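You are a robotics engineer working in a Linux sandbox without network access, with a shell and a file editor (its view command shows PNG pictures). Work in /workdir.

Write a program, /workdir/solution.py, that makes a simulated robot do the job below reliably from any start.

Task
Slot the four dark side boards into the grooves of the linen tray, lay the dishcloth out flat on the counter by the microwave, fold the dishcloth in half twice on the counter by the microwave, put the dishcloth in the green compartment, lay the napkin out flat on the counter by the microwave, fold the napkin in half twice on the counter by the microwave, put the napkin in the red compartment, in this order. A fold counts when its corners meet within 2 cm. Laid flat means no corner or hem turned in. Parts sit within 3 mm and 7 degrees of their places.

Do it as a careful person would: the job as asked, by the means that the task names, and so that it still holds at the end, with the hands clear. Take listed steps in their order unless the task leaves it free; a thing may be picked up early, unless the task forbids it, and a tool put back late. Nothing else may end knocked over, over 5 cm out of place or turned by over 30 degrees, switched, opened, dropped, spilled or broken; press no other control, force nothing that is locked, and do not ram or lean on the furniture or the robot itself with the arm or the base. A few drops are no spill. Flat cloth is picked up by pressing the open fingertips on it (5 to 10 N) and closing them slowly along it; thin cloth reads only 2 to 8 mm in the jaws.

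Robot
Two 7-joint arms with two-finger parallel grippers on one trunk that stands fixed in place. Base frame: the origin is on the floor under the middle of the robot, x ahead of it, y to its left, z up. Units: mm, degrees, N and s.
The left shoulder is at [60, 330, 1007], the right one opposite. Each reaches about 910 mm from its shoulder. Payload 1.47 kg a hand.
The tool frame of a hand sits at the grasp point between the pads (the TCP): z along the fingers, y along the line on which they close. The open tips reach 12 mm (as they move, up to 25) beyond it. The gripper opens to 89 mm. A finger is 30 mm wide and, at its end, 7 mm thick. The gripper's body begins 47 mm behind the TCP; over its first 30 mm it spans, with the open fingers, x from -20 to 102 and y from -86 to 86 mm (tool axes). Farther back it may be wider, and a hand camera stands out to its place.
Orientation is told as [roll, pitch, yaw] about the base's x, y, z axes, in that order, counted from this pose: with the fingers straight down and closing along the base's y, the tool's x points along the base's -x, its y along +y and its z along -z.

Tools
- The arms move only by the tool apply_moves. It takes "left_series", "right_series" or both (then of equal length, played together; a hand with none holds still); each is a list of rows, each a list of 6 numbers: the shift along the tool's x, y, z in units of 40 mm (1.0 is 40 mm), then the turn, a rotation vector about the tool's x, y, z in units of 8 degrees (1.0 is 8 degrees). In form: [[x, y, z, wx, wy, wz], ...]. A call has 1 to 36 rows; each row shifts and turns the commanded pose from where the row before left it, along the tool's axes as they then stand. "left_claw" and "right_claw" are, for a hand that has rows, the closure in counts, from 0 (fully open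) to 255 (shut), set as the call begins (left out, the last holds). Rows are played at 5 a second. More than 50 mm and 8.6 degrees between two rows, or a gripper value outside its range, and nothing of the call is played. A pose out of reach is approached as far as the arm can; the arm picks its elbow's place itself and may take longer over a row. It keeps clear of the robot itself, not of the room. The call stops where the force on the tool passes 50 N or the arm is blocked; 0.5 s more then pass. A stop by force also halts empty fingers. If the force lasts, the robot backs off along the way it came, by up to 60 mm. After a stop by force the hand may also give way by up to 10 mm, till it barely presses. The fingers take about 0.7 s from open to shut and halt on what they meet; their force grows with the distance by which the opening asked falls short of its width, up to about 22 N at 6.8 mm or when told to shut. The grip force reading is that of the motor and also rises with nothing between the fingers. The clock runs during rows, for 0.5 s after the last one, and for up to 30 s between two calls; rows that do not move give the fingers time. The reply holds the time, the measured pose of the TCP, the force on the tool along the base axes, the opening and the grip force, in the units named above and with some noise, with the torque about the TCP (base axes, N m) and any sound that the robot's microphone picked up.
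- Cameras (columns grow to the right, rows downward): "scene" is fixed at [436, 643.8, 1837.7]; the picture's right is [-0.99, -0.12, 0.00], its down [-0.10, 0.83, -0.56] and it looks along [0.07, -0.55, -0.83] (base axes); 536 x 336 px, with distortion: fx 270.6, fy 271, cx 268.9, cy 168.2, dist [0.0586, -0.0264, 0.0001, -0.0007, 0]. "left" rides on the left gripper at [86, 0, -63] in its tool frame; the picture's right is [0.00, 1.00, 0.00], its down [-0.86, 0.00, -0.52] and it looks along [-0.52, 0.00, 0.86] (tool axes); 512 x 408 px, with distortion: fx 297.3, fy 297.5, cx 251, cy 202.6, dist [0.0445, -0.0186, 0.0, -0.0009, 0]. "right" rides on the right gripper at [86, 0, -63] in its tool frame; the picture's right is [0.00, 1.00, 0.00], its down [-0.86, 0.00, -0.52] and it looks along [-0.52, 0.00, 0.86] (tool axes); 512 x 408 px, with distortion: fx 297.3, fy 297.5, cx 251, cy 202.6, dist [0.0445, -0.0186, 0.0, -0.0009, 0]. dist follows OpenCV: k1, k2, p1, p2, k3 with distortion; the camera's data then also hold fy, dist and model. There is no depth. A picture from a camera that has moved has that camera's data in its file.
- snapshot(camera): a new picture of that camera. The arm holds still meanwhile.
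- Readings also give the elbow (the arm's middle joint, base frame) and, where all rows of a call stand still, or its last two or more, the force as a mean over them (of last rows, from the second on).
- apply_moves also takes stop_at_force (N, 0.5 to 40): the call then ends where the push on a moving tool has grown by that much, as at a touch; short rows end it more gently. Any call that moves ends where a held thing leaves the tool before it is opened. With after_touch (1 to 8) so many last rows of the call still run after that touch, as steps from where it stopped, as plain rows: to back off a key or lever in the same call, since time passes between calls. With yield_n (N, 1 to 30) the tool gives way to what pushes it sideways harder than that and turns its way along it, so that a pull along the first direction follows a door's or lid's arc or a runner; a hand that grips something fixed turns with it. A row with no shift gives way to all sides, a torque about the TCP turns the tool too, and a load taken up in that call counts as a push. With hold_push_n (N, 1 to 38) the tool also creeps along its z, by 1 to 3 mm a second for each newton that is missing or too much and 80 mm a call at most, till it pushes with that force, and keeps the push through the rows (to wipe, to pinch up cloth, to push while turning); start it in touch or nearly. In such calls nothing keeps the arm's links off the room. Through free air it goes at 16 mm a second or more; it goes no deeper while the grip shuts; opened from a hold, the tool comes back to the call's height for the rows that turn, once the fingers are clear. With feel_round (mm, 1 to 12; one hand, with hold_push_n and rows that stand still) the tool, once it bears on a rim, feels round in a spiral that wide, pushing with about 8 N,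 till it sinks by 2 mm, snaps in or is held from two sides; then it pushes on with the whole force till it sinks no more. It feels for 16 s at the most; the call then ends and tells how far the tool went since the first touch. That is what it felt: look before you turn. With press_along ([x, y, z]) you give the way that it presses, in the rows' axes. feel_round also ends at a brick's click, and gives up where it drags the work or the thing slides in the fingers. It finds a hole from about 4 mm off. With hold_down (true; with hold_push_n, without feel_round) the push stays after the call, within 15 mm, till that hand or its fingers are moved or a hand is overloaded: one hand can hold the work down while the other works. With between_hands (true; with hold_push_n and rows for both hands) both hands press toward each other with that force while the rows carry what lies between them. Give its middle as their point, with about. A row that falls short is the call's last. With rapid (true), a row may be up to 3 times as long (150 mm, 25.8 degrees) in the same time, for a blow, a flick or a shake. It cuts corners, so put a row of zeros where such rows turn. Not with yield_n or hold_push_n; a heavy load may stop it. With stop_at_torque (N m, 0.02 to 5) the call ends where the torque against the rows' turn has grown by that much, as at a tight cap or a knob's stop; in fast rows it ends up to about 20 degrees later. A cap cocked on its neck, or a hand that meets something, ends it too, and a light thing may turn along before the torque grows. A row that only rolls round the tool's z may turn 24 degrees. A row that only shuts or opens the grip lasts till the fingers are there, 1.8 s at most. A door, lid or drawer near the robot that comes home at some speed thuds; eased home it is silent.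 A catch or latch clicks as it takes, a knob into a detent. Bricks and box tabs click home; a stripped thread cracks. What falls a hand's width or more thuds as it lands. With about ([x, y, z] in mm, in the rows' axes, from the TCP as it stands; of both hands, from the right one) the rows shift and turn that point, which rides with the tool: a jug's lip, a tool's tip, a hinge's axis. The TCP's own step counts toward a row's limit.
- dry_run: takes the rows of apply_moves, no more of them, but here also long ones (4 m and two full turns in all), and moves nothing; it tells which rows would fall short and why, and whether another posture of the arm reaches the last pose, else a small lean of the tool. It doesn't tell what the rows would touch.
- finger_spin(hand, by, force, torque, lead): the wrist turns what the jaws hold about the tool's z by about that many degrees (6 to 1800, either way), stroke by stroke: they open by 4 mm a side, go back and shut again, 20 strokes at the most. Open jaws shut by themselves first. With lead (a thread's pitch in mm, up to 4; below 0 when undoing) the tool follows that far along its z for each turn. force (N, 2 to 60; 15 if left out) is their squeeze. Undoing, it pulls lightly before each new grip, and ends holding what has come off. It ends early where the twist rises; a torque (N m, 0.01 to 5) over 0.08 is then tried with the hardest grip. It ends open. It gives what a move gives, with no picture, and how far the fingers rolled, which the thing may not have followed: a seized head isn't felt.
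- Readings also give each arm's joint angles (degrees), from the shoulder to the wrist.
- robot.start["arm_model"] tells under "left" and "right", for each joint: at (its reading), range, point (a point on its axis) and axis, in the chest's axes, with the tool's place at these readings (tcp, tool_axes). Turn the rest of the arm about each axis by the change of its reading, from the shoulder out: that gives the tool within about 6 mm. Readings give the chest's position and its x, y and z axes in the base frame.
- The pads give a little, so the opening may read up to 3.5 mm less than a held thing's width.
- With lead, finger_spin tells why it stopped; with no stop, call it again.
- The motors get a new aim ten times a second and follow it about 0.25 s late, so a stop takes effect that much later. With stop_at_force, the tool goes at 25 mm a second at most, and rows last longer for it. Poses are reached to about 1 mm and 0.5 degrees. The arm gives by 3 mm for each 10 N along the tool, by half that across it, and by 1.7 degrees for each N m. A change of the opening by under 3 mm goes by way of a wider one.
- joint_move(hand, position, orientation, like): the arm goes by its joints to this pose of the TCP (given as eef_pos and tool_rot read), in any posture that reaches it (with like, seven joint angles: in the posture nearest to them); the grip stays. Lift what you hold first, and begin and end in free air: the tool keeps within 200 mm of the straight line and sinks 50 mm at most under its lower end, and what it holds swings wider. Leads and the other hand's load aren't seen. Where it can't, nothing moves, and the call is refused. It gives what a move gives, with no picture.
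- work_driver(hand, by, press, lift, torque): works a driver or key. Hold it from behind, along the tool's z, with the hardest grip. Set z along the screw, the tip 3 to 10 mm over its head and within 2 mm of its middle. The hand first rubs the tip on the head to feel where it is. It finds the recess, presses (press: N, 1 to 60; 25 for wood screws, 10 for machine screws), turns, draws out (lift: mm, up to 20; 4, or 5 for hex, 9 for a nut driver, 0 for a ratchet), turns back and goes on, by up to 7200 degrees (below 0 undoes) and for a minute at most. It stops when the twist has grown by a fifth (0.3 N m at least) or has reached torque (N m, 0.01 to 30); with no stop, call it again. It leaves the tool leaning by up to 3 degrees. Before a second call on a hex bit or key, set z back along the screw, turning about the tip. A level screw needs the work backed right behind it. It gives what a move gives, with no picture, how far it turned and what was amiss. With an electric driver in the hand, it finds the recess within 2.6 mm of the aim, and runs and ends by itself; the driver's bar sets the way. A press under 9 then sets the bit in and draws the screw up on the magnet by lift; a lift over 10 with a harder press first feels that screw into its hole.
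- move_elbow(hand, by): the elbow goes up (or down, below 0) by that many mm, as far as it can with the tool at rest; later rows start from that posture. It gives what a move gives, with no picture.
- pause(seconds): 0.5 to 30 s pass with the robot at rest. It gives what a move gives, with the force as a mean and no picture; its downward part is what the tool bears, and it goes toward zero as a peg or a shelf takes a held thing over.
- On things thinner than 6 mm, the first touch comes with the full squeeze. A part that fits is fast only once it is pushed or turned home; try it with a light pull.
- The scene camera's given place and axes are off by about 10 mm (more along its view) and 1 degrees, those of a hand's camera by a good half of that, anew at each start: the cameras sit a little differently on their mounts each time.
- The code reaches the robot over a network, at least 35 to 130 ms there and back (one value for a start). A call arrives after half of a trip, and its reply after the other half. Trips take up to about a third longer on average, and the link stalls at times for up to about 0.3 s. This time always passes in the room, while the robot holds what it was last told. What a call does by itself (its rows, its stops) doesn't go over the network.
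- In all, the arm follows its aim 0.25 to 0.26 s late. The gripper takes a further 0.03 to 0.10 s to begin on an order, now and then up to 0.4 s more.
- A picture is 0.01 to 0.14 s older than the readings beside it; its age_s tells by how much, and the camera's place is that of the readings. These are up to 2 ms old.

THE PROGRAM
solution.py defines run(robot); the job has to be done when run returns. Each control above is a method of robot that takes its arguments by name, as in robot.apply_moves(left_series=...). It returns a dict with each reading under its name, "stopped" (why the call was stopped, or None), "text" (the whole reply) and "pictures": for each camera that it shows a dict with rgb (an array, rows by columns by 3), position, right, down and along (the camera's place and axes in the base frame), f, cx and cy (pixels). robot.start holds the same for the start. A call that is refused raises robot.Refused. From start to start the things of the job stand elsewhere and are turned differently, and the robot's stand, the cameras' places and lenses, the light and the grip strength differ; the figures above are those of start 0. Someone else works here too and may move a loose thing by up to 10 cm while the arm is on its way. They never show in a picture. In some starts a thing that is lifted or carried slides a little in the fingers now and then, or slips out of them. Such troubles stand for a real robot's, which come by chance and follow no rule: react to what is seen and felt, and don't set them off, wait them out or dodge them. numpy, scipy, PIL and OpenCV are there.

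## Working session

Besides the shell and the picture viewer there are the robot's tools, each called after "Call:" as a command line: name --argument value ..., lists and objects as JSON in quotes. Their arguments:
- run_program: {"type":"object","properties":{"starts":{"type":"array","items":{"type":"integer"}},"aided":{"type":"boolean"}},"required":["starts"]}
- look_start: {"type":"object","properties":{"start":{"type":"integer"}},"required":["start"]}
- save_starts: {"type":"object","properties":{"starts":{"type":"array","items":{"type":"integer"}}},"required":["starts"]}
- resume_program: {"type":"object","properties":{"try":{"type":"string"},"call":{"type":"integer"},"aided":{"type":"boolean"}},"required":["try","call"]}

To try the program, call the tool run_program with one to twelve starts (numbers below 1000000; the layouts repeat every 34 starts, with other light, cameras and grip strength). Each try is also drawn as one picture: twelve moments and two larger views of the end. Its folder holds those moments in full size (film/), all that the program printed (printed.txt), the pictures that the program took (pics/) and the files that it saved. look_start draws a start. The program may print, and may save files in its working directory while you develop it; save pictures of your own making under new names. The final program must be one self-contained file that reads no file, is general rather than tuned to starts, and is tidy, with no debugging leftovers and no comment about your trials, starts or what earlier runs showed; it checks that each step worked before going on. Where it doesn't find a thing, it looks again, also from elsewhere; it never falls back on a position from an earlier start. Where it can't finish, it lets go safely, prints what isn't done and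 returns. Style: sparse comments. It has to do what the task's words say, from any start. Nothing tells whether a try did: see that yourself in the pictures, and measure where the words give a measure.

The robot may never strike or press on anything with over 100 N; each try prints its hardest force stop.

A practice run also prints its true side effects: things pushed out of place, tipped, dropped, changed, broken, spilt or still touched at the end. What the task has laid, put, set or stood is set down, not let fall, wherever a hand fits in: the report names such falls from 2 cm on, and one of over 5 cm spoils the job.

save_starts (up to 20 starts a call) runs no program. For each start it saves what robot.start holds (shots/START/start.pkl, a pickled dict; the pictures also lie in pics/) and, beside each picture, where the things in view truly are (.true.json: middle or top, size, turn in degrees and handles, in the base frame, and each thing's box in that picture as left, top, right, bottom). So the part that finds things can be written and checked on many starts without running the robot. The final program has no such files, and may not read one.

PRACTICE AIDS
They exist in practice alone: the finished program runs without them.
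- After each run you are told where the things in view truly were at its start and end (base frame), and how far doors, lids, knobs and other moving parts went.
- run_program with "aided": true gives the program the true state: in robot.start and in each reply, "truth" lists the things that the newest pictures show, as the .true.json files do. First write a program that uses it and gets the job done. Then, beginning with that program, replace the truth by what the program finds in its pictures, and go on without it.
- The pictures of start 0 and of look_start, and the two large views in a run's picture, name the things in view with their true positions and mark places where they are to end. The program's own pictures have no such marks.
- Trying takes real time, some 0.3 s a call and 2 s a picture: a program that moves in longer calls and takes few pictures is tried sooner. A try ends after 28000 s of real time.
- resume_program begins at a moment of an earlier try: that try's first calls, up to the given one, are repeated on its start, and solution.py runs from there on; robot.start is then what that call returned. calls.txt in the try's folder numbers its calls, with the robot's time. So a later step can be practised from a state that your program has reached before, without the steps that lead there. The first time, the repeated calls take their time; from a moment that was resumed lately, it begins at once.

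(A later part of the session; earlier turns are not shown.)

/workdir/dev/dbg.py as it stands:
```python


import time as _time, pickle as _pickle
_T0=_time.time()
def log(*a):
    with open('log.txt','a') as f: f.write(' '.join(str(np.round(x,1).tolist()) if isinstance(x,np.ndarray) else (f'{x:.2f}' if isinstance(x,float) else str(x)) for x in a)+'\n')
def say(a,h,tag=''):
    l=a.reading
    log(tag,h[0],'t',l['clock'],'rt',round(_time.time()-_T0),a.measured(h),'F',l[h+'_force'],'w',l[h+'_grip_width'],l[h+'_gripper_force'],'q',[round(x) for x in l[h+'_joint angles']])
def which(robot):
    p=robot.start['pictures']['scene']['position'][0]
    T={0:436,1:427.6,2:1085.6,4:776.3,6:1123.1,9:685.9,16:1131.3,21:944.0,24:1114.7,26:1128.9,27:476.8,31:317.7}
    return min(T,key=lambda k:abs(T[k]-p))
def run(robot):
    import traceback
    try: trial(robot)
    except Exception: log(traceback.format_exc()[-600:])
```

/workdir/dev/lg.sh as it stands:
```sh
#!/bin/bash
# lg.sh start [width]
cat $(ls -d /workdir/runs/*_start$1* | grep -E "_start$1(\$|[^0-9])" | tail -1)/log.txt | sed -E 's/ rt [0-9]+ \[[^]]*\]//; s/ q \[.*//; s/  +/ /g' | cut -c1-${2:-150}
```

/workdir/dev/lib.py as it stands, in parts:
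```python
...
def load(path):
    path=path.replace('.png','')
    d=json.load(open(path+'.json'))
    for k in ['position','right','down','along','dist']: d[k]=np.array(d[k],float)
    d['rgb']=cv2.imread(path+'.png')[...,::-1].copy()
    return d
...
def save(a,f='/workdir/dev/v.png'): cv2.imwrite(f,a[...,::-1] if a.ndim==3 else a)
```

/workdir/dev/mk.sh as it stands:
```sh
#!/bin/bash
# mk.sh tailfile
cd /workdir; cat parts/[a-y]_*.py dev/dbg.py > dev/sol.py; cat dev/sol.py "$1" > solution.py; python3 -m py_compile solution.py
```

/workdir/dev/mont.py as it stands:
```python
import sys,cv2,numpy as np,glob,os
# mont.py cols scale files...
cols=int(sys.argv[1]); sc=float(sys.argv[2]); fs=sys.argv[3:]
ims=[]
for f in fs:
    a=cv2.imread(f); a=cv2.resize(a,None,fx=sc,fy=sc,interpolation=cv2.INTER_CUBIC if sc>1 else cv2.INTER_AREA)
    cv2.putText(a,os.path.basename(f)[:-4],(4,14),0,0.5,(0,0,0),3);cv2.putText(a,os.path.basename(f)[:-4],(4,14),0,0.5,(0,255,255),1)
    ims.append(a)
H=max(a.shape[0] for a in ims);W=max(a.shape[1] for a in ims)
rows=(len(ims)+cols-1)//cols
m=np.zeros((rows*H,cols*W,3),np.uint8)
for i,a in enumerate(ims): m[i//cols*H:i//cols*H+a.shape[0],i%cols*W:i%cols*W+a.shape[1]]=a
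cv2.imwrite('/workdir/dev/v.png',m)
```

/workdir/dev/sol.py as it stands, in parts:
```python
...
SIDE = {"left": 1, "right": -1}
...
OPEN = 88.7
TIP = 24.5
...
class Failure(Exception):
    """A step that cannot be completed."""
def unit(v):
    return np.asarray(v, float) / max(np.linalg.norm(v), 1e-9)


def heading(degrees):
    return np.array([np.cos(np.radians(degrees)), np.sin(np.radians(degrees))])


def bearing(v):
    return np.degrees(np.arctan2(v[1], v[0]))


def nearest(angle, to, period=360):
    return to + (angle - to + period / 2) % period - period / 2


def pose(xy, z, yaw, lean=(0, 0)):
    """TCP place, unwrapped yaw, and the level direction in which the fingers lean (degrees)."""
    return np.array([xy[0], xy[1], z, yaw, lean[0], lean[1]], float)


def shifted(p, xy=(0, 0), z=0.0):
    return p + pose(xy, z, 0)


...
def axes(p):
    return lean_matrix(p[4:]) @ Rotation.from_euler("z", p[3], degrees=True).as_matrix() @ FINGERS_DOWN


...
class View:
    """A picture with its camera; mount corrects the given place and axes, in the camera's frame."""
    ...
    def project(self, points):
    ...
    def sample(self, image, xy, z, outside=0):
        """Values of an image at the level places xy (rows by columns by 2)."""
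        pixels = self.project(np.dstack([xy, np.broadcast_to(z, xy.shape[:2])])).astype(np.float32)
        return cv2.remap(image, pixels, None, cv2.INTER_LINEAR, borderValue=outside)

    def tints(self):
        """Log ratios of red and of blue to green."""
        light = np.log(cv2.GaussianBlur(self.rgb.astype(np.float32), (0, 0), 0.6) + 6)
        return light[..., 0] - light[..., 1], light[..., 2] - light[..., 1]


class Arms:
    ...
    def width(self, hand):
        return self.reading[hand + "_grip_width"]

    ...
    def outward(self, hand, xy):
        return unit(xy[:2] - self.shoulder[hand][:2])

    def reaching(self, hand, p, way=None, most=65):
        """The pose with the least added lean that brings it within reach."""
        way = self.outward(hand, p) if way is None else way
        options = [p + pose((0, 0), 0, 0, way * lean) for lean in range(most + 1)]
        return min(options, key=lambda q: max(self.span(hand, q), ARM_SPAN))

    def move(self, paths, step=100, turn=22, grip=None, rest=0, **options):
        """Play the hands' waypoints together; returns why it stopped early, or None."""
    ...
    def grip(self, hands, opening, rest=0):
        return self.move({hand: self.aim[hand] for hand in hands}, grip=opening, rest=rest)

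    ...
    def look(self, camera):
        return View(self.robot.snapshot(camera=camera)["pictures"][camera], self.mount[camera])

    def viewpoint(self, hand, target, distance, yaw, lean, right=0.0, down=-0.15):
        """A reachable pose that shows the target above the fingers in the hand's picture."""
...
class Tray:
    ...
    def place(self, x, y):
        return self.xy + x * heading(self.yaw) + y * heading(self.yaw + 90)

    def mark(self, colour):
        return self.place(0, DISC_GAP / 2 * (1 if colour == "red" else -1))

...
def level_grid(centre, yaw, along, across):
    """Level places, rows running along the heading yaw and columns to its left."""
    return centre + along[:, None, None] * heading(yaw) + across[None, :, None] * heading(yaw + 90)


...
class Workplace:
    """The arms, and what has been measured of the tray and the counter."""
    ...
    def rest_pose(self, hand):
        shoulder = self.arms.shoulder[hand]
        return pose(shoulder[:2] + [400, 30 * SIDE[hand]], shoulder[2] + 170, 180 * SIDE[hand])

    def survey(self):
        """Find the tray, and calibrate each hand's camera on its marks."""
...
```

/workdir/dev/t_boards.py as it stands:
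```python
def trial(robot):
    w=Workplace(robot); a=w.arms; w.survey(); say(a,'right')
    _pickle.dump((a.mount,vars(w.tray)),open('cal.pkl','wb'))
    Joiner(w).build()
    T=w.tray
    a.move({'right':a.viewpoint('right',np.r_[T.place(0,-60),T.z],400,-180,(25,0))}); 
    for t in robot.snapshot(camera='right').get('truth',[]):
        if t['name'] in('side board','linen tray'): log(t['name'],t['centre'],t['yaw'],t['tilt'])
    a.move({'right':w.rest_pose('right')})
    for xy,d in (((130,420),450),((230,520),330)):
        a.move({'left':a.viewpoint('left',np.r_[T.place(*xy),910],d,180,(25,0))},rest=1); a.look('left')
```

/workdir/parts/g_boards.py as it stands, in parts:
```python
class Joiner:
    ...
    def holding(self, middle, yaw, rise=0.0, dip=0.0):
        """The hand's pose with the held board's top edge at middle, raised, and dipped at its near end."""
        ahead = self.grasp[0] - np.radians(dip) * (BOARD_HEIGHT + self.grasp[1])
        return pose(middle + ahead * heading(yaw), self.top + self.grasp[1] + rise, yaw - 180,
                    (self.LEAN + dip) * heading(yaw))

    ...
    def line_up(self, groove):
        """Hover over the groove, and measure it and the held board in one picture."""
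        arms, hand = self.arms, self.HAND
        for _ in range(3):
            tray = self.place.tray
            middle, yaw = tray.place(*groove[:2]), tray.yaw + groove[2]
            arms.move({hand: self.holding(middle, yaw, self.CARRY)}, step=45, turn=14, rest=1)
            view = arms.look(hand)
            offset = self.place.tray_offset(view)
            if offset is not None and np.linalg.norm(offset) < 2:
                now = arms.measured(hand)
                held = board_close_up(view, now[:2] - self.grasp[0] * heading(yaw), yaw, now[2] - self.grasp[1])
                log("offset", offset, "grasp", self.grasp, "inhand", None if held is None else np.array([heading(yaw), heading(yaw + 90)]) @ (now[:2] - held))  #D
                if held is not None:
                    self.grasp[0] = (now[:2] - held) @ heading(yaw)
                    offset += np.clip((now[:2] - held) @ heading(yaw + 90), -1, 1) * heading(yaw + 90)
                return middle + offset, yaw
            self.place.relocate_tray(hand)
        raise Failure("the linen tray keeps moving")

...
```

View /workdir/dev/v.png

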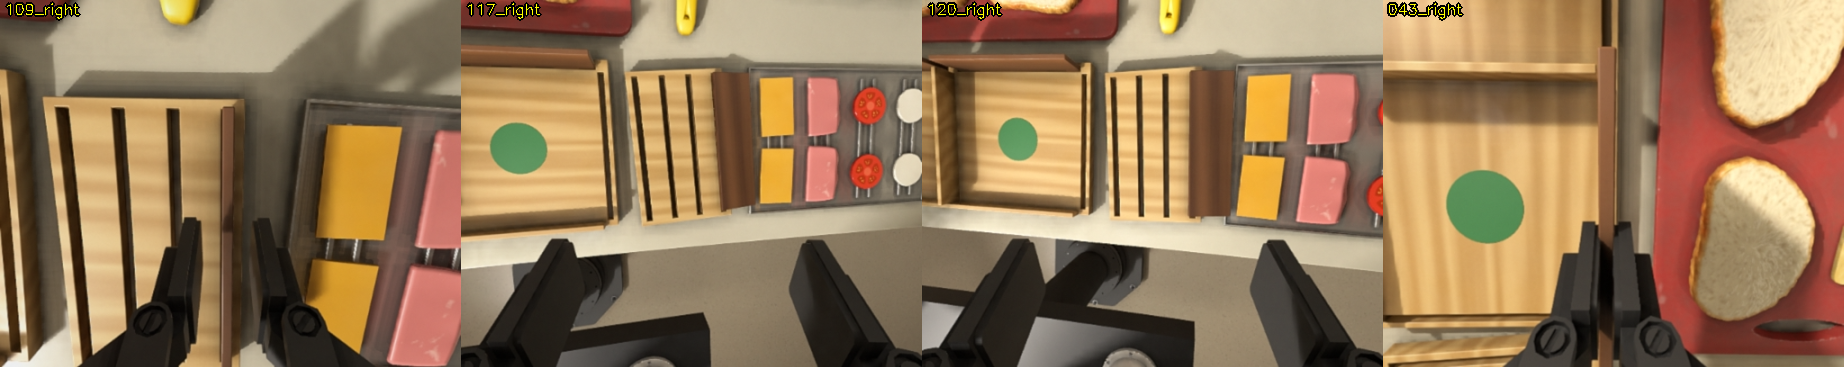

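```bash
cd /workdir && python3 - <<'E'
s=open('parts/g_boards.py').read()
s=s.replace('''            arms.move({hand: self.holding(middle, yaw, self.CARRY)}, step=45, turn=14, rest=1)
''','''            beyond = tray.place(groove[0] + 30, groove[1])
            arms.move({hand: self.holding(beyond, yaw, self.CARRY)}, step=45, turn=14, rest=1)
''').replace('"""Hover over the groove, and measure it and the held board in one picture."""','"""Measure the groove and the held board in one picture, with the board\'s end clear of the tray."""')
open('parts/g_boards.py','w').write(s)
E
python3 dev/mont.py 3 1.2 $(for s in 3 13 14; do ls runs/011_start$s/pics/*left.png | tail -2|head -1; done) $(for s in 3 13 14; do ls runs/011_start$s/pics/*left.png | tail -1; done); cat dev/base1.py | sed -n '/def pinch/,/^    def /p' | head -30
```

```text
(no output)
```

View /workdir/dev/v.png

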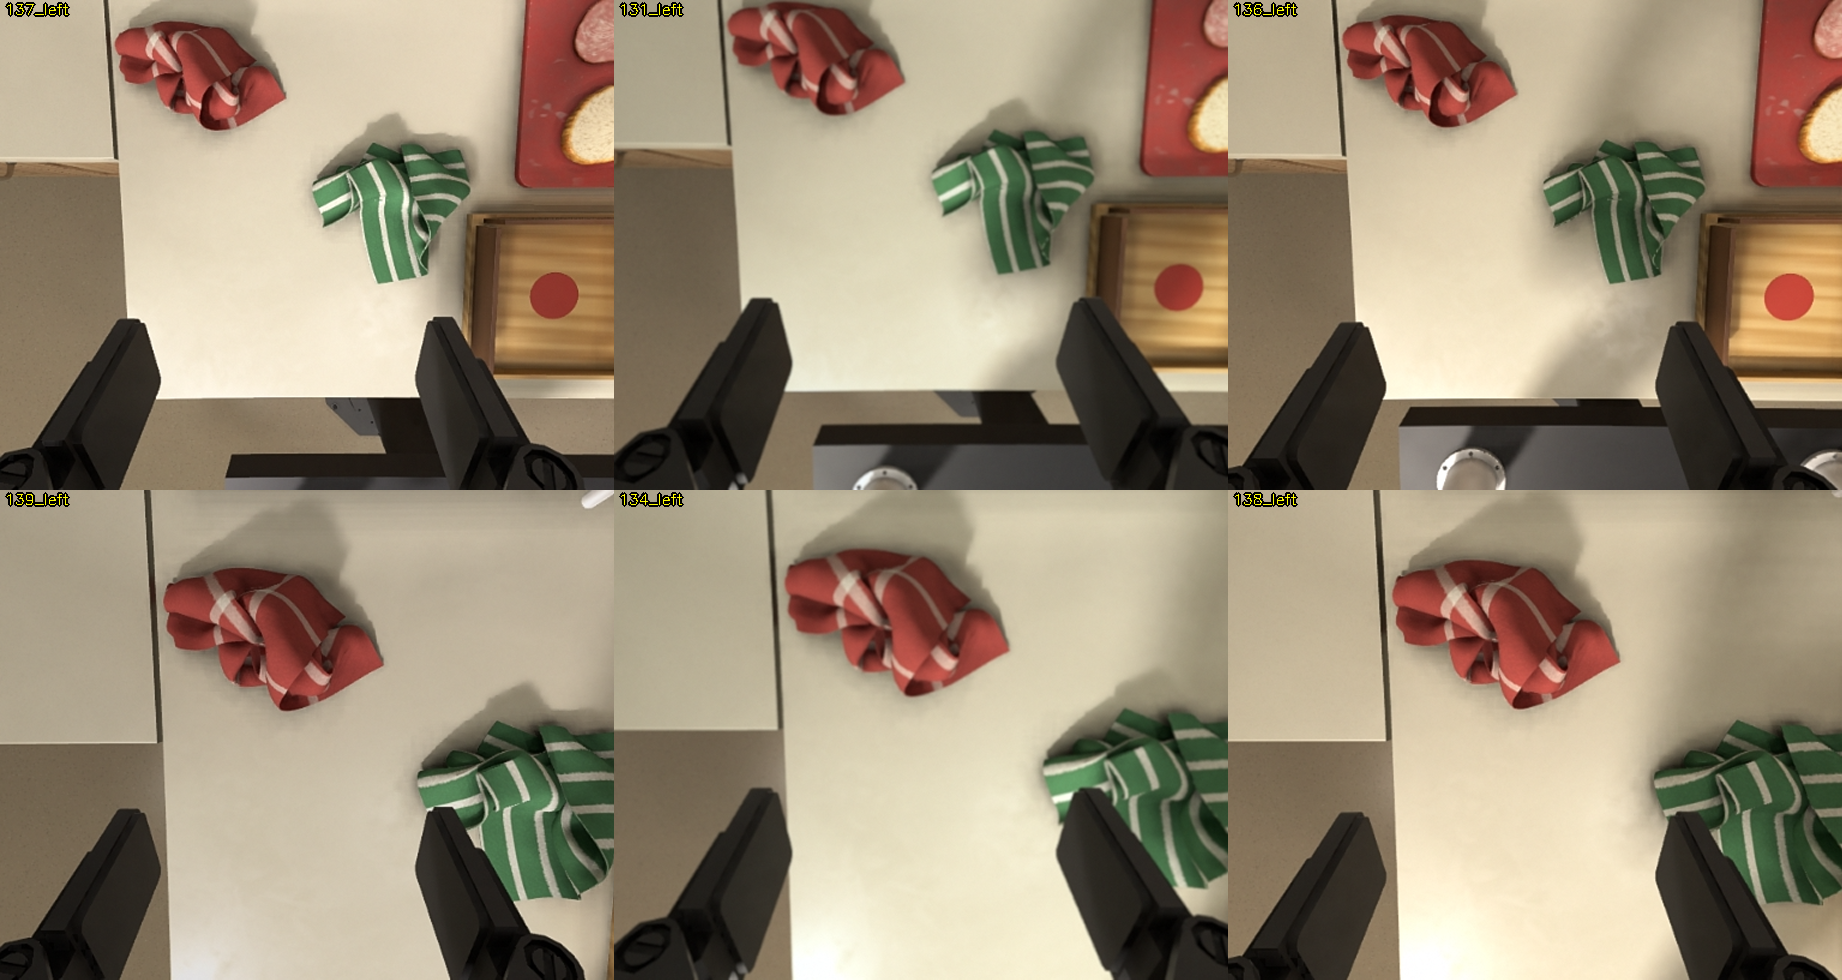

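```bash
cd /workdir && cat > parts/d_clothsee.py <<'E'


def disc(radius):
    return cv2.getStructuringElement(cv2.MORPH_ELLIPSE, (2 * radius + 1, 2 * radius + 1))


def cross(a, b):
    return a[..., 0] * b[..., 1] - a[..., 1] * b[..., 0]


class Corner:
    """A point of a cloth's outline, with the hems that leave it and how much it looks like a true corner."""

    def __init__(self, outline, index):
        self.index = index
        lines, self.runs = [], []
        for way in (1, -1):
            hem = outline[(index + way * np.arange(5, 400)) % len(outline)]
            middle = hem[:22].mean(0)
            along = np.linalg.svd(hem[:22] - middle)[2][0]
            along *= np.sign(along @ (middle - outline[index]))
            stray = np.abs(cross(along, hem - middle)) - 0.1 * np.arange(len(hem))
            lines.append((middle, along))
            self.runs.append(5 + np.argmax(stray > 1.5))
        (a, self.ahead), (b, self.behind) = lines
        self.angle = (bearing(self.behind) - bearing(self.ahead)) % 360
        self.inward = heading(bearing(self.ahead) + self.angle / 2)
        slant = cross(self.ahead, self.behind)
        self.xy = a + self.ahead * cross(b - a, self.behind) / slant if slant > 0.5 else outline[index]
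        self.blunt = np.linalg.norm(outline - self.xy, axis=1).min()
        self.score = (np.exp(-((self.angle - 88) / 22) ** 2 - (self.blunt / 5) ** 2)
                      * np.sqrt(np.prod(np.minimum(self.runs, 70)) / 70 ** 2))


class Outline:
    """A cloth's silhouette on the counter, counter-clockwise in steps of about a millimetre."""

    def __init__(self, points, whole):
        self.points, self.whole = points, whole
        self.polygon = points.astype(np.float32)
        moments = cv2.moments(self.polygon)
        self.area = moments["m00"]
        self.centre = np.array([moments["m10"], moments["m01"]]) / self.area
        ahead, behind = np.roll(points, -16, 0) - points, np.roll(points, 16, 0) - points
        angle = (bearing(behind.T) - bearing(ahead.T)) % 360
        tips = np.flatnonzero((angle < 150) & (angle == ndimage.minimum_filter1d(angle, 25, mode="wrap")))
        self.corners = sorted((Corner(points, i) for i in tips), key=lambda corner: -corner.score)

    def depth(self, xy):
        return cv2.pointPolygonTest(self.polygon, (float(xy[0]), float(xy[1])), True)


def cloth_outline(view, colour, grid, z, allowed=True):
    """The largest patch of the cloth's colour, with its white stripes filled in; None if there is none."""
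    red, blue = view.tints()
    dye = np.minimum(-0.2 - red, -0.08 - blue) if colour == "green" else np.minimum(red - 0.5, blue + 0.25)
    dye[view.rgb.max(2) < 30] = -1
    mask = ((view.sample(dye, grid, z, -1) > 0) & allowed).astype(np.uint8)
    mask = cv2.morphologyEx(cv2.morphologyEx(mask, cv2.MORPH_OPEN, disc(1)), cv2.MORPH_CLOSE, disc(9))
    contours = cv2.findContours(mask, cv2.RETR_EXTERNAL, cv2.CHAIN_APPROX_NONE)[0]
    contour = max(contours, key=cv2.contourArea, default=None)
    if contour is None or cv2.contourArea(contour) < 4000:
        return None
    points = ndimage.gaussian_filter1d(grid[contour[:, 0, 1], contour[:, 0, 0]], 1, axis=0, mode="wrap")
    if cross(points, np.roll(points, -1, 0)).sum() < 0:
        points = points[::-1]
    walked = np.r_[0, np.cumsum(np.linalg.norm(np.diff(points, axis=0), axis=1))]
    points = np.array([np.interp(np.arange(walked[-1]), walked, axis) for axis in points.T]).T
    pixels = view.project(np.c_[points, np.full(len(points), z)])
    return Outline(points, (pixels > 3).all() and (pixels < np.array(red.shape[::-1]) - 4).all())
E
cat >> dev/lib.py <<'E'
def draw(view,o,grid,z=912,marks=()):
    g=grid[::-1,::-1]; im=view.sample(view.rgb,g,z).copy()
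    e0=g[1,0]-g[0,0]; e1=g[0,1]-g[0,0]
    px=lambda p:(int(round((p-g[0,0])@e1/(e1@e1))),int(round((p-g[0,0])@e0/(e0@e0))))
    for q in ([o] if not isinstance(o,list) else o):
        if q is None: continue
        for p in q.points[::2]: cv2.circle(im,px(p),0,(255,255,0),-1)
        for c in q.corners[:6]:
            cv2.line(im,px(c.xy),px(c.xy+20*c.inward),(0,255,255),1); cv2.putText(im,'%.2f/%d'%(c.score,c.angle),px(c.xy-12*c.inward),0,0.38,(0,0,255),1)
    for m in marks: cv2.drawMarker(im,px(np.array(m[:2])),(255,0,255),0,7)
    return im
E
dev/mk.sh dev/t_boards.py
cat > /tmp/v2.py <<'E'
import sys,pickle,glob; sys.path.insert(0,'dev')
from sol import *; import lib
ims=[]
for s in (3,13,22):
    m,T=pickle.load(open(f'runs/011_start{s}/cal.pkl','rb'))
    v=View(lib.load(sorted(glob.glob(f'runs/011_start{s}/pics/*left.png'))[-2]),m['left'])
    g=level_grid(T['xy'],T['yaw'],np.arange(-40,420.),np.arange(170,680.))
    ims.append(lib.draw(v,[cloth_outline(v,c,g,912) for c in ('green','red')],g))
lib.save(np.hstack(ims))
E
python3 /tmp/v2.py
```

```text
(no output)
```

View /workdir/dev/v.png

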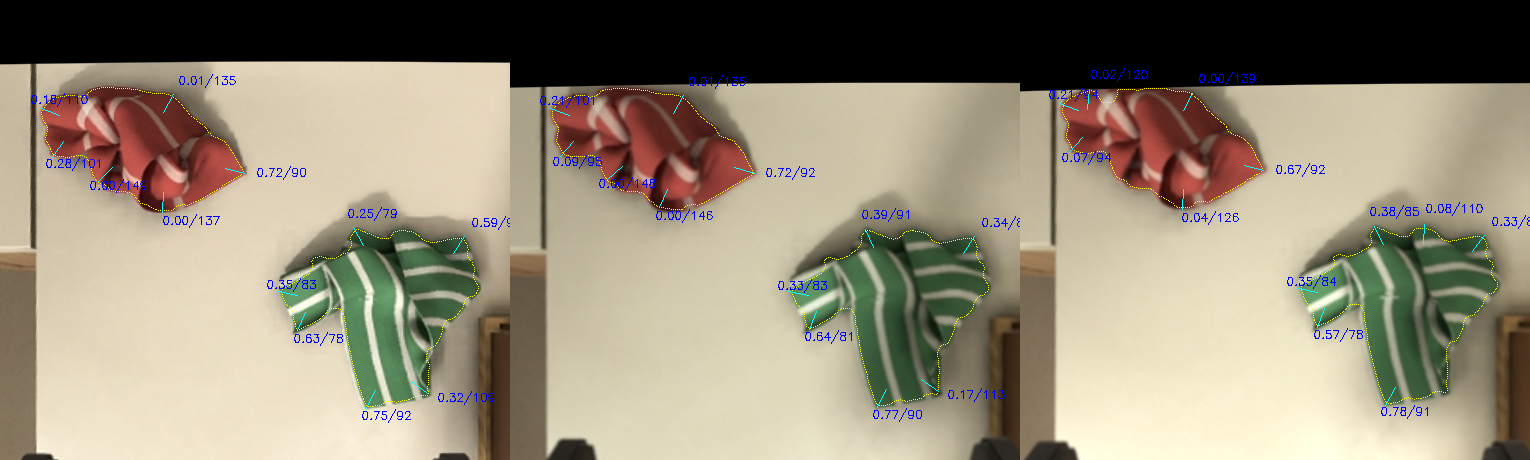

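```bash
cd /workdir && cat > parts/h_linen.py <<'E'


class Linen:
    """Flattens, folds and stows one cloth on the counter to the left of the tray."""

    GAPE = 34.0

    def __init__(self, place, colour):
        self.place, self.arms, self.colour = place, place.arms, colour
        self.table = place.tray
        self.low = place.counter + TIP
        self.grid = level_grid(self.table.xy, self.table.yaw, np.arange(-200.0, 400), np.arange(200.0, 700))

    def see(self):
        arms = self.arms
        for x, y in ((40, 420), (190, 470), (40, 330), (40, 540), (190, 330)):
            above = arms.viewpoint("left", np.r_[self.table.place(x, y), self.place.counter], 470, 180, (22, 0))
            arms.move({"left": above, "right": self.place.rest_pose("right")}, grip=OPEN, rest=1)
            outline = cloth_outline(arms.look("left"), self.colour, self.grid, self.place.counter + 2)
            if outline and outline.whole:
                log("see", round(outline.area), [(c.xy.round().tolist(), round(float(c.score), 2)) for c in outline.corners[:4]])  #D
                return outline
        raise Failure("it was not found")

    def grasp_pose(self, hand, xy, closing, near=None):
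        """Fingertips level on the counter, closing along the given bearing."""
        out = self.arms.outward(hand, xy)
        yaw = nearest(closing - 90, bearing(out) + 215 * SIDE[hand] if near is None else near, 180)
        return self.arms.reaching(hand, pose(xy, self.low, yaw), heading(nearest(yaw, bearing(out), 180)))

    def move(self, paths, **options):
        """Move by poses that give the fingertips' place instead of the TCP's."""
        return self.arms.move({hand: [self.tcp(p) for p in np.atleast_2d(path)] for hand, path in paths.items()},
                              **options)

    def tcp(self, p):
        frame = axes(p)
        tip = TIP * frame[:, 2] - 15 * frame[:, 0] * np.clip(4 * frame[2, 0], -1, 1)
        return shifted(p, -tip[:2], -TIP * (1 + frame[2, 2]) + 15 * abs(frame[2, 0]))

    def pinch(self, grasps):
        arms = self.arms
        self.move({hand: [shifted(p, z=110), shifted(p, z=25)] for hand, p in grasps.items()},
                  step=[90, 35], grip=self.GAPE)
        self.move({hand: shifted(p, z=-0.5) for hand, p in grasps.items()}, step=8)
        for hand in grasps: say(arms, hand, "down")  #D
        arms.grip(grasps, 0, rest=2)
        for hand in grasps: say(arms, hand, "shut")  #D
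        return all(arms.width(hand) > 1 for hand in grasps)

    def let_go(self, hands):
        arms = self.arms
        arms.grip(hands, self.GAPE, rest=1)
        arms.move({hand: [shifted(arms.aim[hand], z=z) for z in (30, 110)] for hand in hands}, step=[15, 45])
E
cat >> dev/dbg.py <<'E'
def truth(robot,name,tag='',cam='scene'):
    for t in robot.snapshot(camera=cam).get('truth',[]):
        if t['name']==name:
            log('T',tag,{k:v for k,v in t.items() if k not in('name','box','centre')}); return t
E
cat > dev/t_e1.py <<'E'
def trial(robot):
    k=[0,1,2,4,6,9].index(which(robot))
    w=Workplace(robot); a=w.arms; w.survey(); T=w.tray
    _pickle.dump((a.mount,vars(w.tray)),open('cal.pkl','wb'))
    c=Linen(w,'green'); name='dishcloth'
    if k>=3:
        o=c.see(); g=c.grasp_pose('right',o.centre,130)
        c.move({'right':[shifted(g,z=130),shifted(g,z=12)]},step=[90,30],grip=80); a.grip(['right'],0,2)
        e=pose(T.mark('green'),c.low+50,-180)
        c.move({'right':[shifted(g,z=230),shifted(e,z=200),e]},step=45); c.let_go(['right'])
        c=Linen(w,'red'); name='napkin'
    lift=[50,170,290][k%3]
    for it in range(2):
        o=c.see()
        spots=[T.place(x,y) for x in(-95,150) for y in(300,560)]
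        A=o.corners[0] if it==0 else [q for q in o.corners if np.linalg.norm(q.xy-goal)>80][0]
        goal=max(spots,key=lambda s:np.linalg.norm(s-o.centre))
        g=c.grasp_pose('left',A.xy+30*A.inward,bearing(A.inward),180)
        if not c.pinch({'left':g}): c.let_go(['left']); continue
        way=unit(goal-o.centre)
        yaw=np.clip(g[3]+nearest(bearing(way)-bearing(-A.inward),0),30,330)
        mid=g[:2]+0.25*(goal-g[:2])
        c.move({'left':[a.reaching('left',pose(mid,c.low+lift,yaw)),pose(goal-20*way,c.low+25,yaw),pose(goal,c.low+3,yaw)]},step=30,turn=14)
        say(a,'left','laid'); c.let_go(['left']); truth(robot,name,it)
    c.see()
E
dev/mk.sh dev/t_e1.py
```

```text
(no output)
```

Call:
run_program --starts '[0,1,2,4,6,9]' --aided true

```text
start 0: the program ran to its end; ended at 51 s after 46 calls; force stops 0; side effects: none; picture: runs/012_start0/film.png
truly, at the start (base frame, mm): side board middle [509.0, -393.0, 942.0], turned -4.0 degrees; side board middle [506.0, -427.0, 942.0], turned -4.0 degrees; side board middle [504.0, -461.0, 942.0], turned -4.0 degrees; side board middle [501.0, -495.0, 942.0], turned -4.0 degrees; dishcloth middle [631.0, 150.0, 929.0], its own corners [[591.0, 243.0, 929.0], [699.0, 179.0, 911.0], [693.0, 146.0, 920.0], [516.0, 171.0, 911.0]], 26% lying open; counter by the microwave top [630.0, 250.0, 910.0], turned -90.0 degrees; green compartment top [502.0, -242.0, 926.0], turned -90.0 degrees; napkin middle [775.0, 393.0, 933.0], its own corners [[786.0, 369.0, 911.0], [751.0, 288.0, 913.0], [796.0, 324.0, 911.0], [776.0, 477.0, 911.0]], 20% lying open; red compartment top [502.0, -48.0, 926.0], turned -90.0 degrees; linen tray middle [505.0, -145.0, 933.0], turned -90.0 degrees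; slotted rack middle [505.0, -444.0, 918.0], turned -94.0 degrees
truly, at the end (base frame, mm): side board middle [509.0, -393.0, 942.0], turned -4.0 degrees; side board middle [506.0, -427.0, 942.0], turned -4.0 degrees; side board middle [504.0, -461.0, 942.0], turned -4.0 degrees; side board middle [501.0, -495.0, 942.0], turned -4.0 degrees; dishcloth middle [540.0, 231.0, 917.0], its own corners [[697.0, 275.0, 914.0], [679.0, 137.0, 911.0], [402.0, 108.0, 911.0], [434.0, 385.0, 911.0]], 77% lying open; counter by the microwave top [630.0, 250.0, 910.0], turned -90.0 degrees; green compartment top [502.0, -242.0, 926.0], turned -90.0 degrees; napkin middle [775.0, 393.0, 933.0], its own corners [[786.0, 369.0, 911.0], [751.0, 288.0, 913.0], [796.0, 324.0, 911.0], [776.0, 477.0, 911.0]], 20% lying open; red compartment top [502.0, -48.0, 926.0], turned -90.0 degrees; slotted rack middle [505.0, -444.0, 918.0], turned -94.0 degrees; cheddar strip middle [457.0, -572.0, 920.0], turned -2.0 degrees; linen tray middle [505.0, -145.0, 933.0], turned -90.0 degrees; cheddar strip middle [553.0, -572.0, 920.0], turned 2.0 degrees; bread slice middle [712.0, -269.0, 928.0]; ham strip middle [457.0, -644.0, 921.0], turned -2.0 degrees; ham strip middle [553.0, -644.0, 921.0], turned 2.0 degrees
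truly, parts that move: left cabinet drawer slides from 0 (shut) to 475 (open) mm: 0 at the start, 0 to 0 on the way, 0 at the end; microwave power dial turns from 0 (shut) to 180 (open) degrees: 180 at the start, 180 to 180 on the way, 180 at the end; microwave timer dial turns from 0 (shut) to 300 (open) degrees: 0 at the start, 0 to 0 on the way, 0 at the end; microwave door turns from 0 (shut) to 100 (open) degrees: 0 at the start, 0 to 0 on the way, 0 at the end

start 1: the program ran to its end; ended at 58 s after 46 calls; force stops 0; side effects: none; picture: runs/012_start1/film.png
truly, at the start (base frame, mm): side board middle [502.0, -380.0, 942.0], turned -3.0 degrees; side board middle [500.0, -414.0, 942.0], turned -3.0 degrees; side board middle [498.0, -448.0, 942.0], turned -3.0 degrees; side board middle [496.0, -482.0, 942.0], turned -3.0 degrees; dishcloth middle [631.0, 150.0, 929.0], its own corners [[591.0, 243.0, 929.0], [698.0, 179.0, 911.0], [693.0, 146.0, 920.0], [516.0, 171.0, 911.0]], 26% lying open; counter by the microwave top [630.0, 250.0, 910.0], turned -90.0 degrees; green compartment top [502.0, -242.0, 926.0], turned -90.0 degrees; napkin middle [775.0, 393.0, 933.0], its own corners [[786.0, 369.0, 911.0], [751.0, 288.0, 913.0], [796.0, 324.0, 911.0], [776.0, 477.0, 911.0]], 20% lying open; red compartment top [502.0, -48.0, 926.0], turned -90.0 degrees; linen tray middle [505.0, -145.0, 933.0], turned -90.0 degrees; slotted rack middle [499.0, -431.0, 918.0], turned -93.0 degrees
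truly, at the end (base frame, mm): side board middle [502.0, -380.0, 942.0], turned -3.0 degrees; side board middle [500.0, -414.0, 942.0], turned -3.0 degrees; side board middle [498.0, -448.0, 942.0], turned -3.0 degrees; side board middle [496.0, -482.0, 942.0], turned -3.0 degrees; dishcloth middle [517.0, 273.0, 918.0], its own corners [[663.0, 240.0, 911.0], [527.0, 107.0, 911.0], [472.0, 239.0, 912.0], [478.0, 365.0, 911.0]], 54% lying open; counter by the microwave top [630.0, 250.0, 910.0], turned -90.0 degrees; green compartment top [502.0, -242.0, 926.0], turned -90.0 degrees; napkin middle [775.0, 393.0, 933.0], its own corners [[786.0, 369.0, 911.0], [751.0, 288.0, 913.0], [796.0, 324.0, 911.0], [776.0, 477.0, 911.0]], 20% lying open; red compartment top [502.0, -48.0, 926.0], turned -90.0 degrees; slotted rack middle [499.0, -431.0, 918.0], turned -93.0 degrees; cheddar strip middle [457.0, -572.0, 920.0], turned -2.0 degrees; linen tray middle [505.0, -145.0, 933.0], turned -90.0 degrees; cheddar strip middle [553.0, -572.0, 920.0], turned 2.0 degrees; bread slice middle [712.0, -269.0, 928.0]; ham strip middle [457.0, -644.0, 921.0], turned -2.0 degrees; high heat spatula middle [800.0, -455.0, 926.0], turned 177.0 degrees
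truly, parts that move: left cabinet drawer slides from 0 (shut) to 475 (open) mm: 0 at the start, 0 to 0 on the way, 0 at the end; microwave power dial turns from 0 (shut) to 180 (open) degrees: 180 at the start, 180 to 180 on the way, 180 at the end; middle cabinet drawer slides from 0 (shut) to 475 (open) mm: 0 at the start, 0 to 0 on the way, 0 at the end; microwave timer dial turns from 0 (shut) to 300 (open) degrees: 0 at the start, 0 to 0 on the way, 0 at the end; microwave door turns from 0 (shut) to 100 (open) degrees: 0 at the start, 0 to 0 on the way, 0 at the end

start 2: the program ran to its end; ended at 57 s after 46 calls; force stops 0; side effects: none; picture: runs/012_start2/film.png
truly, at the start (base frame, mm): side board middle [497.0, -388.0, 942.0], turned 5.0 degrees; side board middle [500.0, -422.0, 942.0], turned 5.0 degrees; side board middle [503.0, -456.0, 942.0], turned 5.0 degrees; side board middle [505.0, -490.0, 942.0], turned 5.0 degrees; dishcloth middle [631.0, 150.0, 929.0], its own corners [[591.0, 243.0, 929.0], [699.0, 179.0, 911.0], [693.0, 146.0, 920.0], [516.0, 171.0, 911.0]], 26% lying open; counter by the microwave top [630.0, 250.0, 910.0], turned -90.0 degrees; green compartment top [502.0, -242.0, 926.0], turned -90.0 degrees; napkin middle [775.0, 393.0, 933.0], its own corners [[786.0, 369.0, 911.0], [751.0, 288.0, 913.0], [796.0, 324.0, 911.0], [776.0, 477.0, 911.0]], 20% lying open; red compartment top [502.0, -48.0, 926.0], turned -90.0 degrees; linen tray middle [505.0, -145.0, 933.0], turned -90.0 degrees; slotted rack middle [501.0, -439.0, 918.0], turned -85.0 degrees
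truly, at the end (base frame, mm): side board middle [497.0, -388.0, 942.0], turned 5.0 degrees; side board middle [500.0, -422.0, 942.0], turned 5.0 degrees; side board middle [503.0, -456.0, 942.0], turned 5.0 degrees; side board middle [505.0, -490.0, 942.0], turned 5.0 degrees; dishcloth middle [586.0, 182.0, 922.0], its own corners [[608.0, 182.0, 911.0], [675.0, 143.0, 911.0], [523.0, 168.0, 912.0], [446.0, 177.0, 912.0]], 36% lying open; counter by the microwave top [630.0, 250.0, 910.0], turned -90.0 degrees; green compartment top [502.0, -242.0, 926.0], turned -90.0 degrees; napkin middle [775.0, 393.0, 933.0], its own corners [[786.0, 369.0, 911.0], [751.0, 288.0, 913.0], [796.0, 324.0, 911.0], [776.0, 477.0, 911.0]], 20% lying open; red compartment top [502.0, -48.0, 926.0], turned -90.0 degrees; slotted rack middle [501.0, -439.0, 918.0], turned -85.0 degrees; cheddar strip middle [457.0, -572.0, 920.0], turned -2.0 degrees; linen tray middle [505.0, -145.0, 933.0], turned -90.0 degrees; cheddar strip middle [553.0, -572.0, 920.0], turned 2.0 degrees; bread slice middle [712.0, -269.0, 928.0]; ham strip middle [457.0, -644.0, 921.0], turned -2.0 degrees; ham strip middle [553.0, -644.0, 921.0], turned 2.0 degrees
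truly, parts that move: microwave power dial turns from 0 (shut) to 180 (open) degrees: 180 at the start, 180 to 180 on the way, 180 at the end; microwave door turns from 0 (shut) to 100 (open) degrees: 0 at the start, 0 to 0 on the way, 0 at the end

start 4: the program ran to its end; ended at 71 s after 55 calls; force stops 0; side effects: none; picture: runs/012_start4/film.png
truly, at the start (base frame, mm): side board middle [505.0, -383.0, 942.0], turned 2.0 degrees; side board middle [507.0, -417.0, 942.0], turned 2.0 degrees; side board middle [508.0, -451.0, 942.0], turned 2.0 degrees; side board middle [509.0, -485.0, 942.0], turned 2.0 degrees; dishcloth middle [631.0, 150.0, 929.0], its own corners [[591.0, 243.0, 929.0], [698.0, 179.0, 911.0], [693.0, 146.0, 920.0], [516.0, 171.0, 911.0]], 26% lying open; counter by the microwave top [630.0, 250.0, 910.0], turned -90.0 degrees; green compartment top [502.0, -242.0, 926.0], turned -90.0 degrees; napkin middle [775.0, 393.0, 933.0], its own corners [[786.0, 369.0, 911.0], [751.0, 288.0, 913.0], [796.0, 324.0, 911.0], [776.0, 477.0, 911.0]], 20% lying open; red compartment top [502.0, -48.0, 926.0], turned -90.0 degrees; linen tray middle [505.0, -145.0, 933.0], turned -90.0 degrees; slotted rack middle [507.0, -434.0, 918.0], turned -88.0 degrees
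truly, at the end (base frame, mm): side board middle [505.0, -383.0, 942.0], turned 2.0 degrees; side board middle [507.0, -417.0, 942.0], turned 2.0 degrees; side board middle [508.0, -451.0, 942.0], turned 2.0 degrees; side board middle [509.0, -485.0, 942.0], turned 2.0 degrees; dishcloth middle [600.0, 134.0, 927.0], its own corners [[504.0, 145.0, 911.0], [665.0, 202.0, 911.0], [654.0, 171.0, 923.0], [497.0, 118.0, 911.0]], 29% lying open; counter by the microwave top [630.0, 250.0, 910.0], turned -90.0 degrees; green compartment top [502.0, -242.0, 926.0], turned -90.0 degrees; napkin middle [582.0, 321.0, 923.0], its own corners [[588.0, 287.0, 911.0], [505.0, 231.0, 911.0], [677.0, 260.0, 911.0], [641.0, 438.0, 911.0]], 32% lying open; red compartment top [502.0, -48.0, 926.0], turned -90.0 degrees; slotted rack middle [507.0, -434.0, 918.0], turned -88.0 degrees; cheddar strip middle [457.0, -572.0, 920.0], turned -2.0 degrees; linen tray middle [505.0, -145.0, 933.0], turned -90.0 degrees; cheddar strip middle [553.0, -572.0, 920.0], turned 2.0 degrees; bread slice middle [712.0, -269.0, 928.0]; ham strip middle [457.0, -644.0, 921.0], turned -2.0 degrees; ham strip middle [553.0, -644.0, 921.0], turned 2.0 degrees
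truly, parts that move: left cabinet drawer slides from 0 (shut) to 475 (open) mm: 0 at the start, 0 to 0 on the way, 0 at the end; microwave power dial turns from 0 (shut) to 180 (open) degrees: 180 at the start, 180 to 180 on the way, 180 at the end; microwave timer dial turns from 0 (shut) to 300 (open) degrees: 0 at the start, 0 to 0 on the way, 0 at the end; microwave door turns from 0 (shut) to 100 (open) degrees: 0 at the start, 0 to 0 on the way, 0 at the end

start 6: the program ran to its end; ended at 71 s after 55 calls; force stops 0; side effects: none; picture: runs/012_start6/film.png
truly, at the start (base frame, mm): side board middle [489.0, -381.0, 942.0], turned 0.0 degrees; side board middle [489.0, -415.0, 942.0], turned 0.0 degrees; side board middle [489.0, -449.0, 942.0], turned 0.0 degrees; side board middle [489.0, -483.0, 942.0], turned 0.0 degrees; dishcloth middle [631.0, 150.0, 929.0], its own corners [[591.0, 243.0, 929.0], [698.0, 179.0, 911.0], [693.0, 146.0, 920.0], [516.0, 171.0, 911.0]], 26% lying open; counter by the microwave top [630.0, 250.0, 910.0], turned -90.0 degrees; green compartment top [502.0, -242.0, 926.0], turned -90.0 degrees; napkin middle [775.0, 393.0, 933.0], its own corners [[786.0, 369.0, 911.0], [751.0, 288.0, 913.0], [796.0, 324.0, 911.0], [776.0, 477.0, 911.0]], 20% lying open; red compartment top [502.0, -48.0, 926.0], turned -90.0 degrees; linen tray middle [505.0, -145.0, 933.0], turned -90.0 degrees; slotted rack middle [489.0, -432.0, 918.0], turned -90.0 degrees
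truly, at the end (base frame, mm): side board middle [489.0, -381.0, 942.0], turned 0.0 degrees; side board middle [489.0, -415.0, 942.0], turned 0.0 degrees; side board middle [489.0, -449.0, 942.0], turned 0.0 degrees; side board middle [489.0, -483.0, 942.0], turned 0.0 degrees; dishcloth middle [619.0, 146.0, 928.0], its own corners [[551.0, 192.0, 915.0], [702.0, 179.0, 911.0], [681.0, 154.0, 919.0], [512.0, 165.0, 911.0]], 27% lying open; counter by the microwave top [630.0, 250.0, 910.0], turned -90.0 degrees; green compartment top [502.0, -242.0, 926.0], turned -90.0 degrees; napkin middle [468.0, 329.0, 923.0], its own corners [[491.0, 260.0, 911.0], [501.0, 227.0, 913.0], [526.0, 413.0, 911.0], [500.0, 376.0, 916.0]], 26% lying open; red compartment top [502.0, -48.0, 926.0], turned -90.0 degrees; slotted rack middle [489.0, -432.0, 918.0], turned -90.0 degrees; cheddar strip middle [457.0, -572.0, 920.0], turned -2.0 degrees; linen tray middle [505.0, -145.0, 933.0], turned -90.0 degrees; cheddar strip middle [553.0, -572.0, 920.0], turned 2.0 degrees; bread slice middle [712.0, -269.0, 928.0]; ham strip middle [457.0, -644.0, 921.0], turned -2.0 degrees; ham strip middle [553.0, -644.0, 921.0], turned 2.0 degrees
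truly, parts that move: left cabinet drawer slides from 0 (shut) to 475 (open) mm: 0 at the start, 0 to 0 on the way, 0 at the end; microwave power dial turns from 0 (shut) to 180 (open) degrees: 180 at the start, 180 to 180 on the way, 180 at the end; microwave door turns from 0 (shut) to 100 (open) degrees: 0 at the start, 0 to 0 on the way, 0 at the end; microwave timer dial turns from 0 (shut) to 300 (open) degrees: 0 at the start, 0 to 0 on the way, 0 at the end

start 9: the program ran to its end; ended at 75 s after 55 calls; force stops 0; side effects: none; picture: runs/012_start9/film.png
truly, at the start (base frame, mm): side board middle [516.0, -386.0, 942.0], turned 3.0 degrees; side board middle [517.0, -420.0, 942.0], turned 3.0 degrees; side board middle [519.0, -454.0, 942.0], turned 3.0 degrees; side board middle [521.0, -488.0, 942.0], turned 3.0 degrees; dishcloth middle [631.0, 150.0, 929.0], its own corners [[591.0, 243.0, 929.0], [699.0, 179.0, 911.0], [693.0, 146.0, 920.0], [516.0, 171.0, 911.0]], 26% lying open; counter by the microwave top [630.0, 250.0, 910.0], turned -90.0 degrees; green compartment top [502.0, -242.0, 926.0], turned -90.0 degrees; napkin middle [775.0, 393.0, 933.0], its own corners [[786.0, 369.0, 911.0], [751.0, 288.0, 913.0], [796.0, 324.0, 911.0], [776.0, 477.0, 911.0]], 20% lying open; red compartment top [502.0, -48.0, 926.0], turned -90.0 degrees; linen tray middle [505.0, -145.0, 933.0], turned -90.0 degrees; slotted rack middle [518.0, -437.0, 918.0], turned -87.0 degrees; bread slice middle [710.0, -113.0, 928.0]
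truly, at the end (base frame, mm): side board middle [516.0, -386.0, 942.0], turned 3.0 degrees; side board middle [517.0, -420.0, 942.0], turned 3.0 degrees; side board middle [519.0, -454.0, 942.0], turned 3.0 degrees; side board middle [521.0, -488.0, 942.0], turned 3.0 degrees; dishcloth middle [631.0, 150.0, 928.0], its own corners [[601.0, 240.0, 911.0], [699.0, 179.0, 911.0], [693.0, 146.0, 920.0], [516.0, 171.0, 911.0]], 26% lying open; counter by the microwave top [630.0, 250.0, 910.0], turned -90.0 degrees; green compartment top [502.0, -242.0, 926.0], turned -90.0 degrees; napkin middle [568.0, 304.0, 918.0], its own corners [[580.0, 206.0, 911.0], [535.0, 209.0, 912.0], [660.0, 405.0, 933.0], [612.0, 281.0, 911.0]], 33% lying open; red compartment top [502.0, -48.0, 926.0], turned -90.0 degrees; slotted rack middle [518.0, -437.0, 918.0], turned -87.0 degrees; cheddar strip middle [457.0, -572.0, 920.0], turned -2.0 degrees; linen tray middle [505.0, -145.0, 933.0], turned -90.0 degrees; cheddar strip middle [553.0, -572.0, 920.0], turned 2.0 degrees; bread slice middle [712.0, -269.0, 928.0]; ham strip middle [457.0, -644.0, 921.0], turned -2.0 degrees; ham strip middle [553.0, -644.0, 921.0], turned 2.0 degrees
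truly, parts that move: left cabinet drawer slides from 0 (shut) to 475 (open) mm: 0 at the start, 0 to 0 on the way, 0 at the end; microwave power dial turns from 0 (shut) to 180 (open) degrees: 180 at the start, 180 to 180 on the way, 180 at the end; microwave timer dial turns from 0 (shut) to 300 (open) degrees: 0 at the start, 0 to 0 on the way, 0 at the end; microwave door turns from 0 (shut) to 100 (open) degrees: 0 at the start, 0 to 0 on the way, 0 at the end
```

```bash
cd /workdir; for s in 0 4; do dev/lg.sh $s 130 | tail -n +3; done; for s in 1 2 6 9; do dev/lg.sh $s 100| grep -E "STOP|shut" | sed 's/F \[.*\]//' | tr '\n' ';'; echo; done; python3 dev/mont.py 6 0.62 $(for s in 0 1 2 4 6 9; do ls runs/012_start$s/pics/*left.png | tail -2|head -1; done) $(for s in 0 1 2 4 6 9; do ls runs/012_start$s/pics/*left.png | tail -1; done)
```

```text
see 18868 [([518.0, 168.0], 0.82), ([598.0, 237.0], 0.54), ([635.0, 256.0], 0.51), ([689.0, 71.0], 0.34)]
down l t 28.60 F [-0.5, -0.3, 3.3] w 34.10 0.00
shut l t 30.60 F [0.7, 0.0, 3.8] w 1.70 21.80
laid l t 33.30 F [0.4, 0.5, -0.4] w 1.70 22.30
T 0 {'corners': [[635.0, 283.0, 912.0], [405.0, 440.0, 911.0], [403.0, 222.0, 921.0], [555.0, 158.0, 911.0]], 'top_z': 958.0, 'own
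see 38604 [([553.0, 162.0], 0.83), ([404.0, 436.0], 0.74), ([632.0, 280.0], 0.36), ([378.0, 388.0], 0.25)]
down l t 42.00 F [0.0, -1.0, 2.8] w 33.90 0.70
shut l t 44.20 F [-0.2, -0.1, 4.0] w 2.40 22.10
laid l t 46.10 F [0.4, 0.4, 0.8] w 2.40 21.80
T 1 {'corners': [[697.0, 275.0, 914.0], [434.0, 385.0, 911.0], [402.0, 108.0, 911.0], [679.0, 137.0, 911.0]], 'top_z': 944.0, 'own
see 58950 [([405.0, 112.0], 0.97), ([676.0, 139.0], 0.82), ([433.0, 381.0], 0.73), ([695.0, 272.0], 0.31)]
see 19421 [([516.0, 168.0], 0.75), ([635.0, 256.0], 0.51), ([597.0, 237.0], 0.46), ([689.0, 71.0], 0.37)]
SHORT [625.0, 151.0, 949.0, -140.0, 8.0, 7.0] r t 29.70 F [-0.2, 0.8, 0.1] w 79.70 0.00
SHORT [504.0, -242.0, 984.0, -180.0, 0.0, 0.0] r t 32.50 F [-0.4, -0.5, -0.5] w 0.00 21.20
SHORT [607.0, 93.0, 1189.0, -145.0, 7.0, 6.0] r t 34.50 F [-0.1, -0.2, -0.4] w 34.10 0.10
see 15548 [([752.0, 290.0], 0.7), ([818.0, 492.0], 0.2), ([766.0, 481.0], 0.18), ([829.0, 362.0], 0.01)]
SHORT [762.0, 319.0, 960.0, 164.0, 3.0, -1.0] l t 41.00 F [-0.1, 0.7, 0.4] w 34.30 0.10
down l t 45.80 F [-1.3, 0.7, 4.6] w 34.70 0.10
shut l t 47.90 F [0.9, 0.0, 5.4] w 1.70 28.20
laid l t 51.50 F [-0.2, 1.2, 4.7] w 1.10 27.60
T 0 {'corners': [[634.0, 225.0, 934.0], [567.0, 338.0, 911.0], [417.0, 191.0, 922.0], [435.0, 138.0, 926.0]], 'top_z': 966.0, 'own
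see 18331 [([566.0, 338.0], 0.63), ([431.0, 133.0], 0.45), ([497.0, 273.0], 0.22), ([612.0, 310.0], 0.14)]
down l t 60.00 F [-0.6, -0.6, 5.4] w 33.80 0.40
shut l t 62.10 F [-0.2, -0.8, 3.9] w 2.10 27.60
laid l t 65.10 F [-0.5, 0.3, 0.6] w 2.10 28.20
T 1 {'corners': [[677.0, 260.0, 911.0], [641.0, 438.0, 911.0], [477.0, 262.0, 919.0], [489.0, 211.0, 919.0]], 'top_z': 956.0, 'own
see 26121 [([673.0, 263.0], 0.94), ([487.0, 206.0], 0.32), ([476.0, 270.0], 0.12), ([634.0, 433.0], 0.01)]
shut l t 34.60  w 1.50 27.70;shut l t 49.80  w 1.10 28.10;STOP 51.90 stopped in row 8 (left hand): the held thing left the tool; the commanded pose is now the;
shut l t 31.10  w 2.30 28.30;shut l t 47.60  w 2.40 27.80;
shut l t 47.70  w 1.60 28.10;shut l t 61.70  w 2.20 27.80;
shut l t 48.30  w 1.70 27.80;shut l t 64.20  w 1.50 27.80;
```

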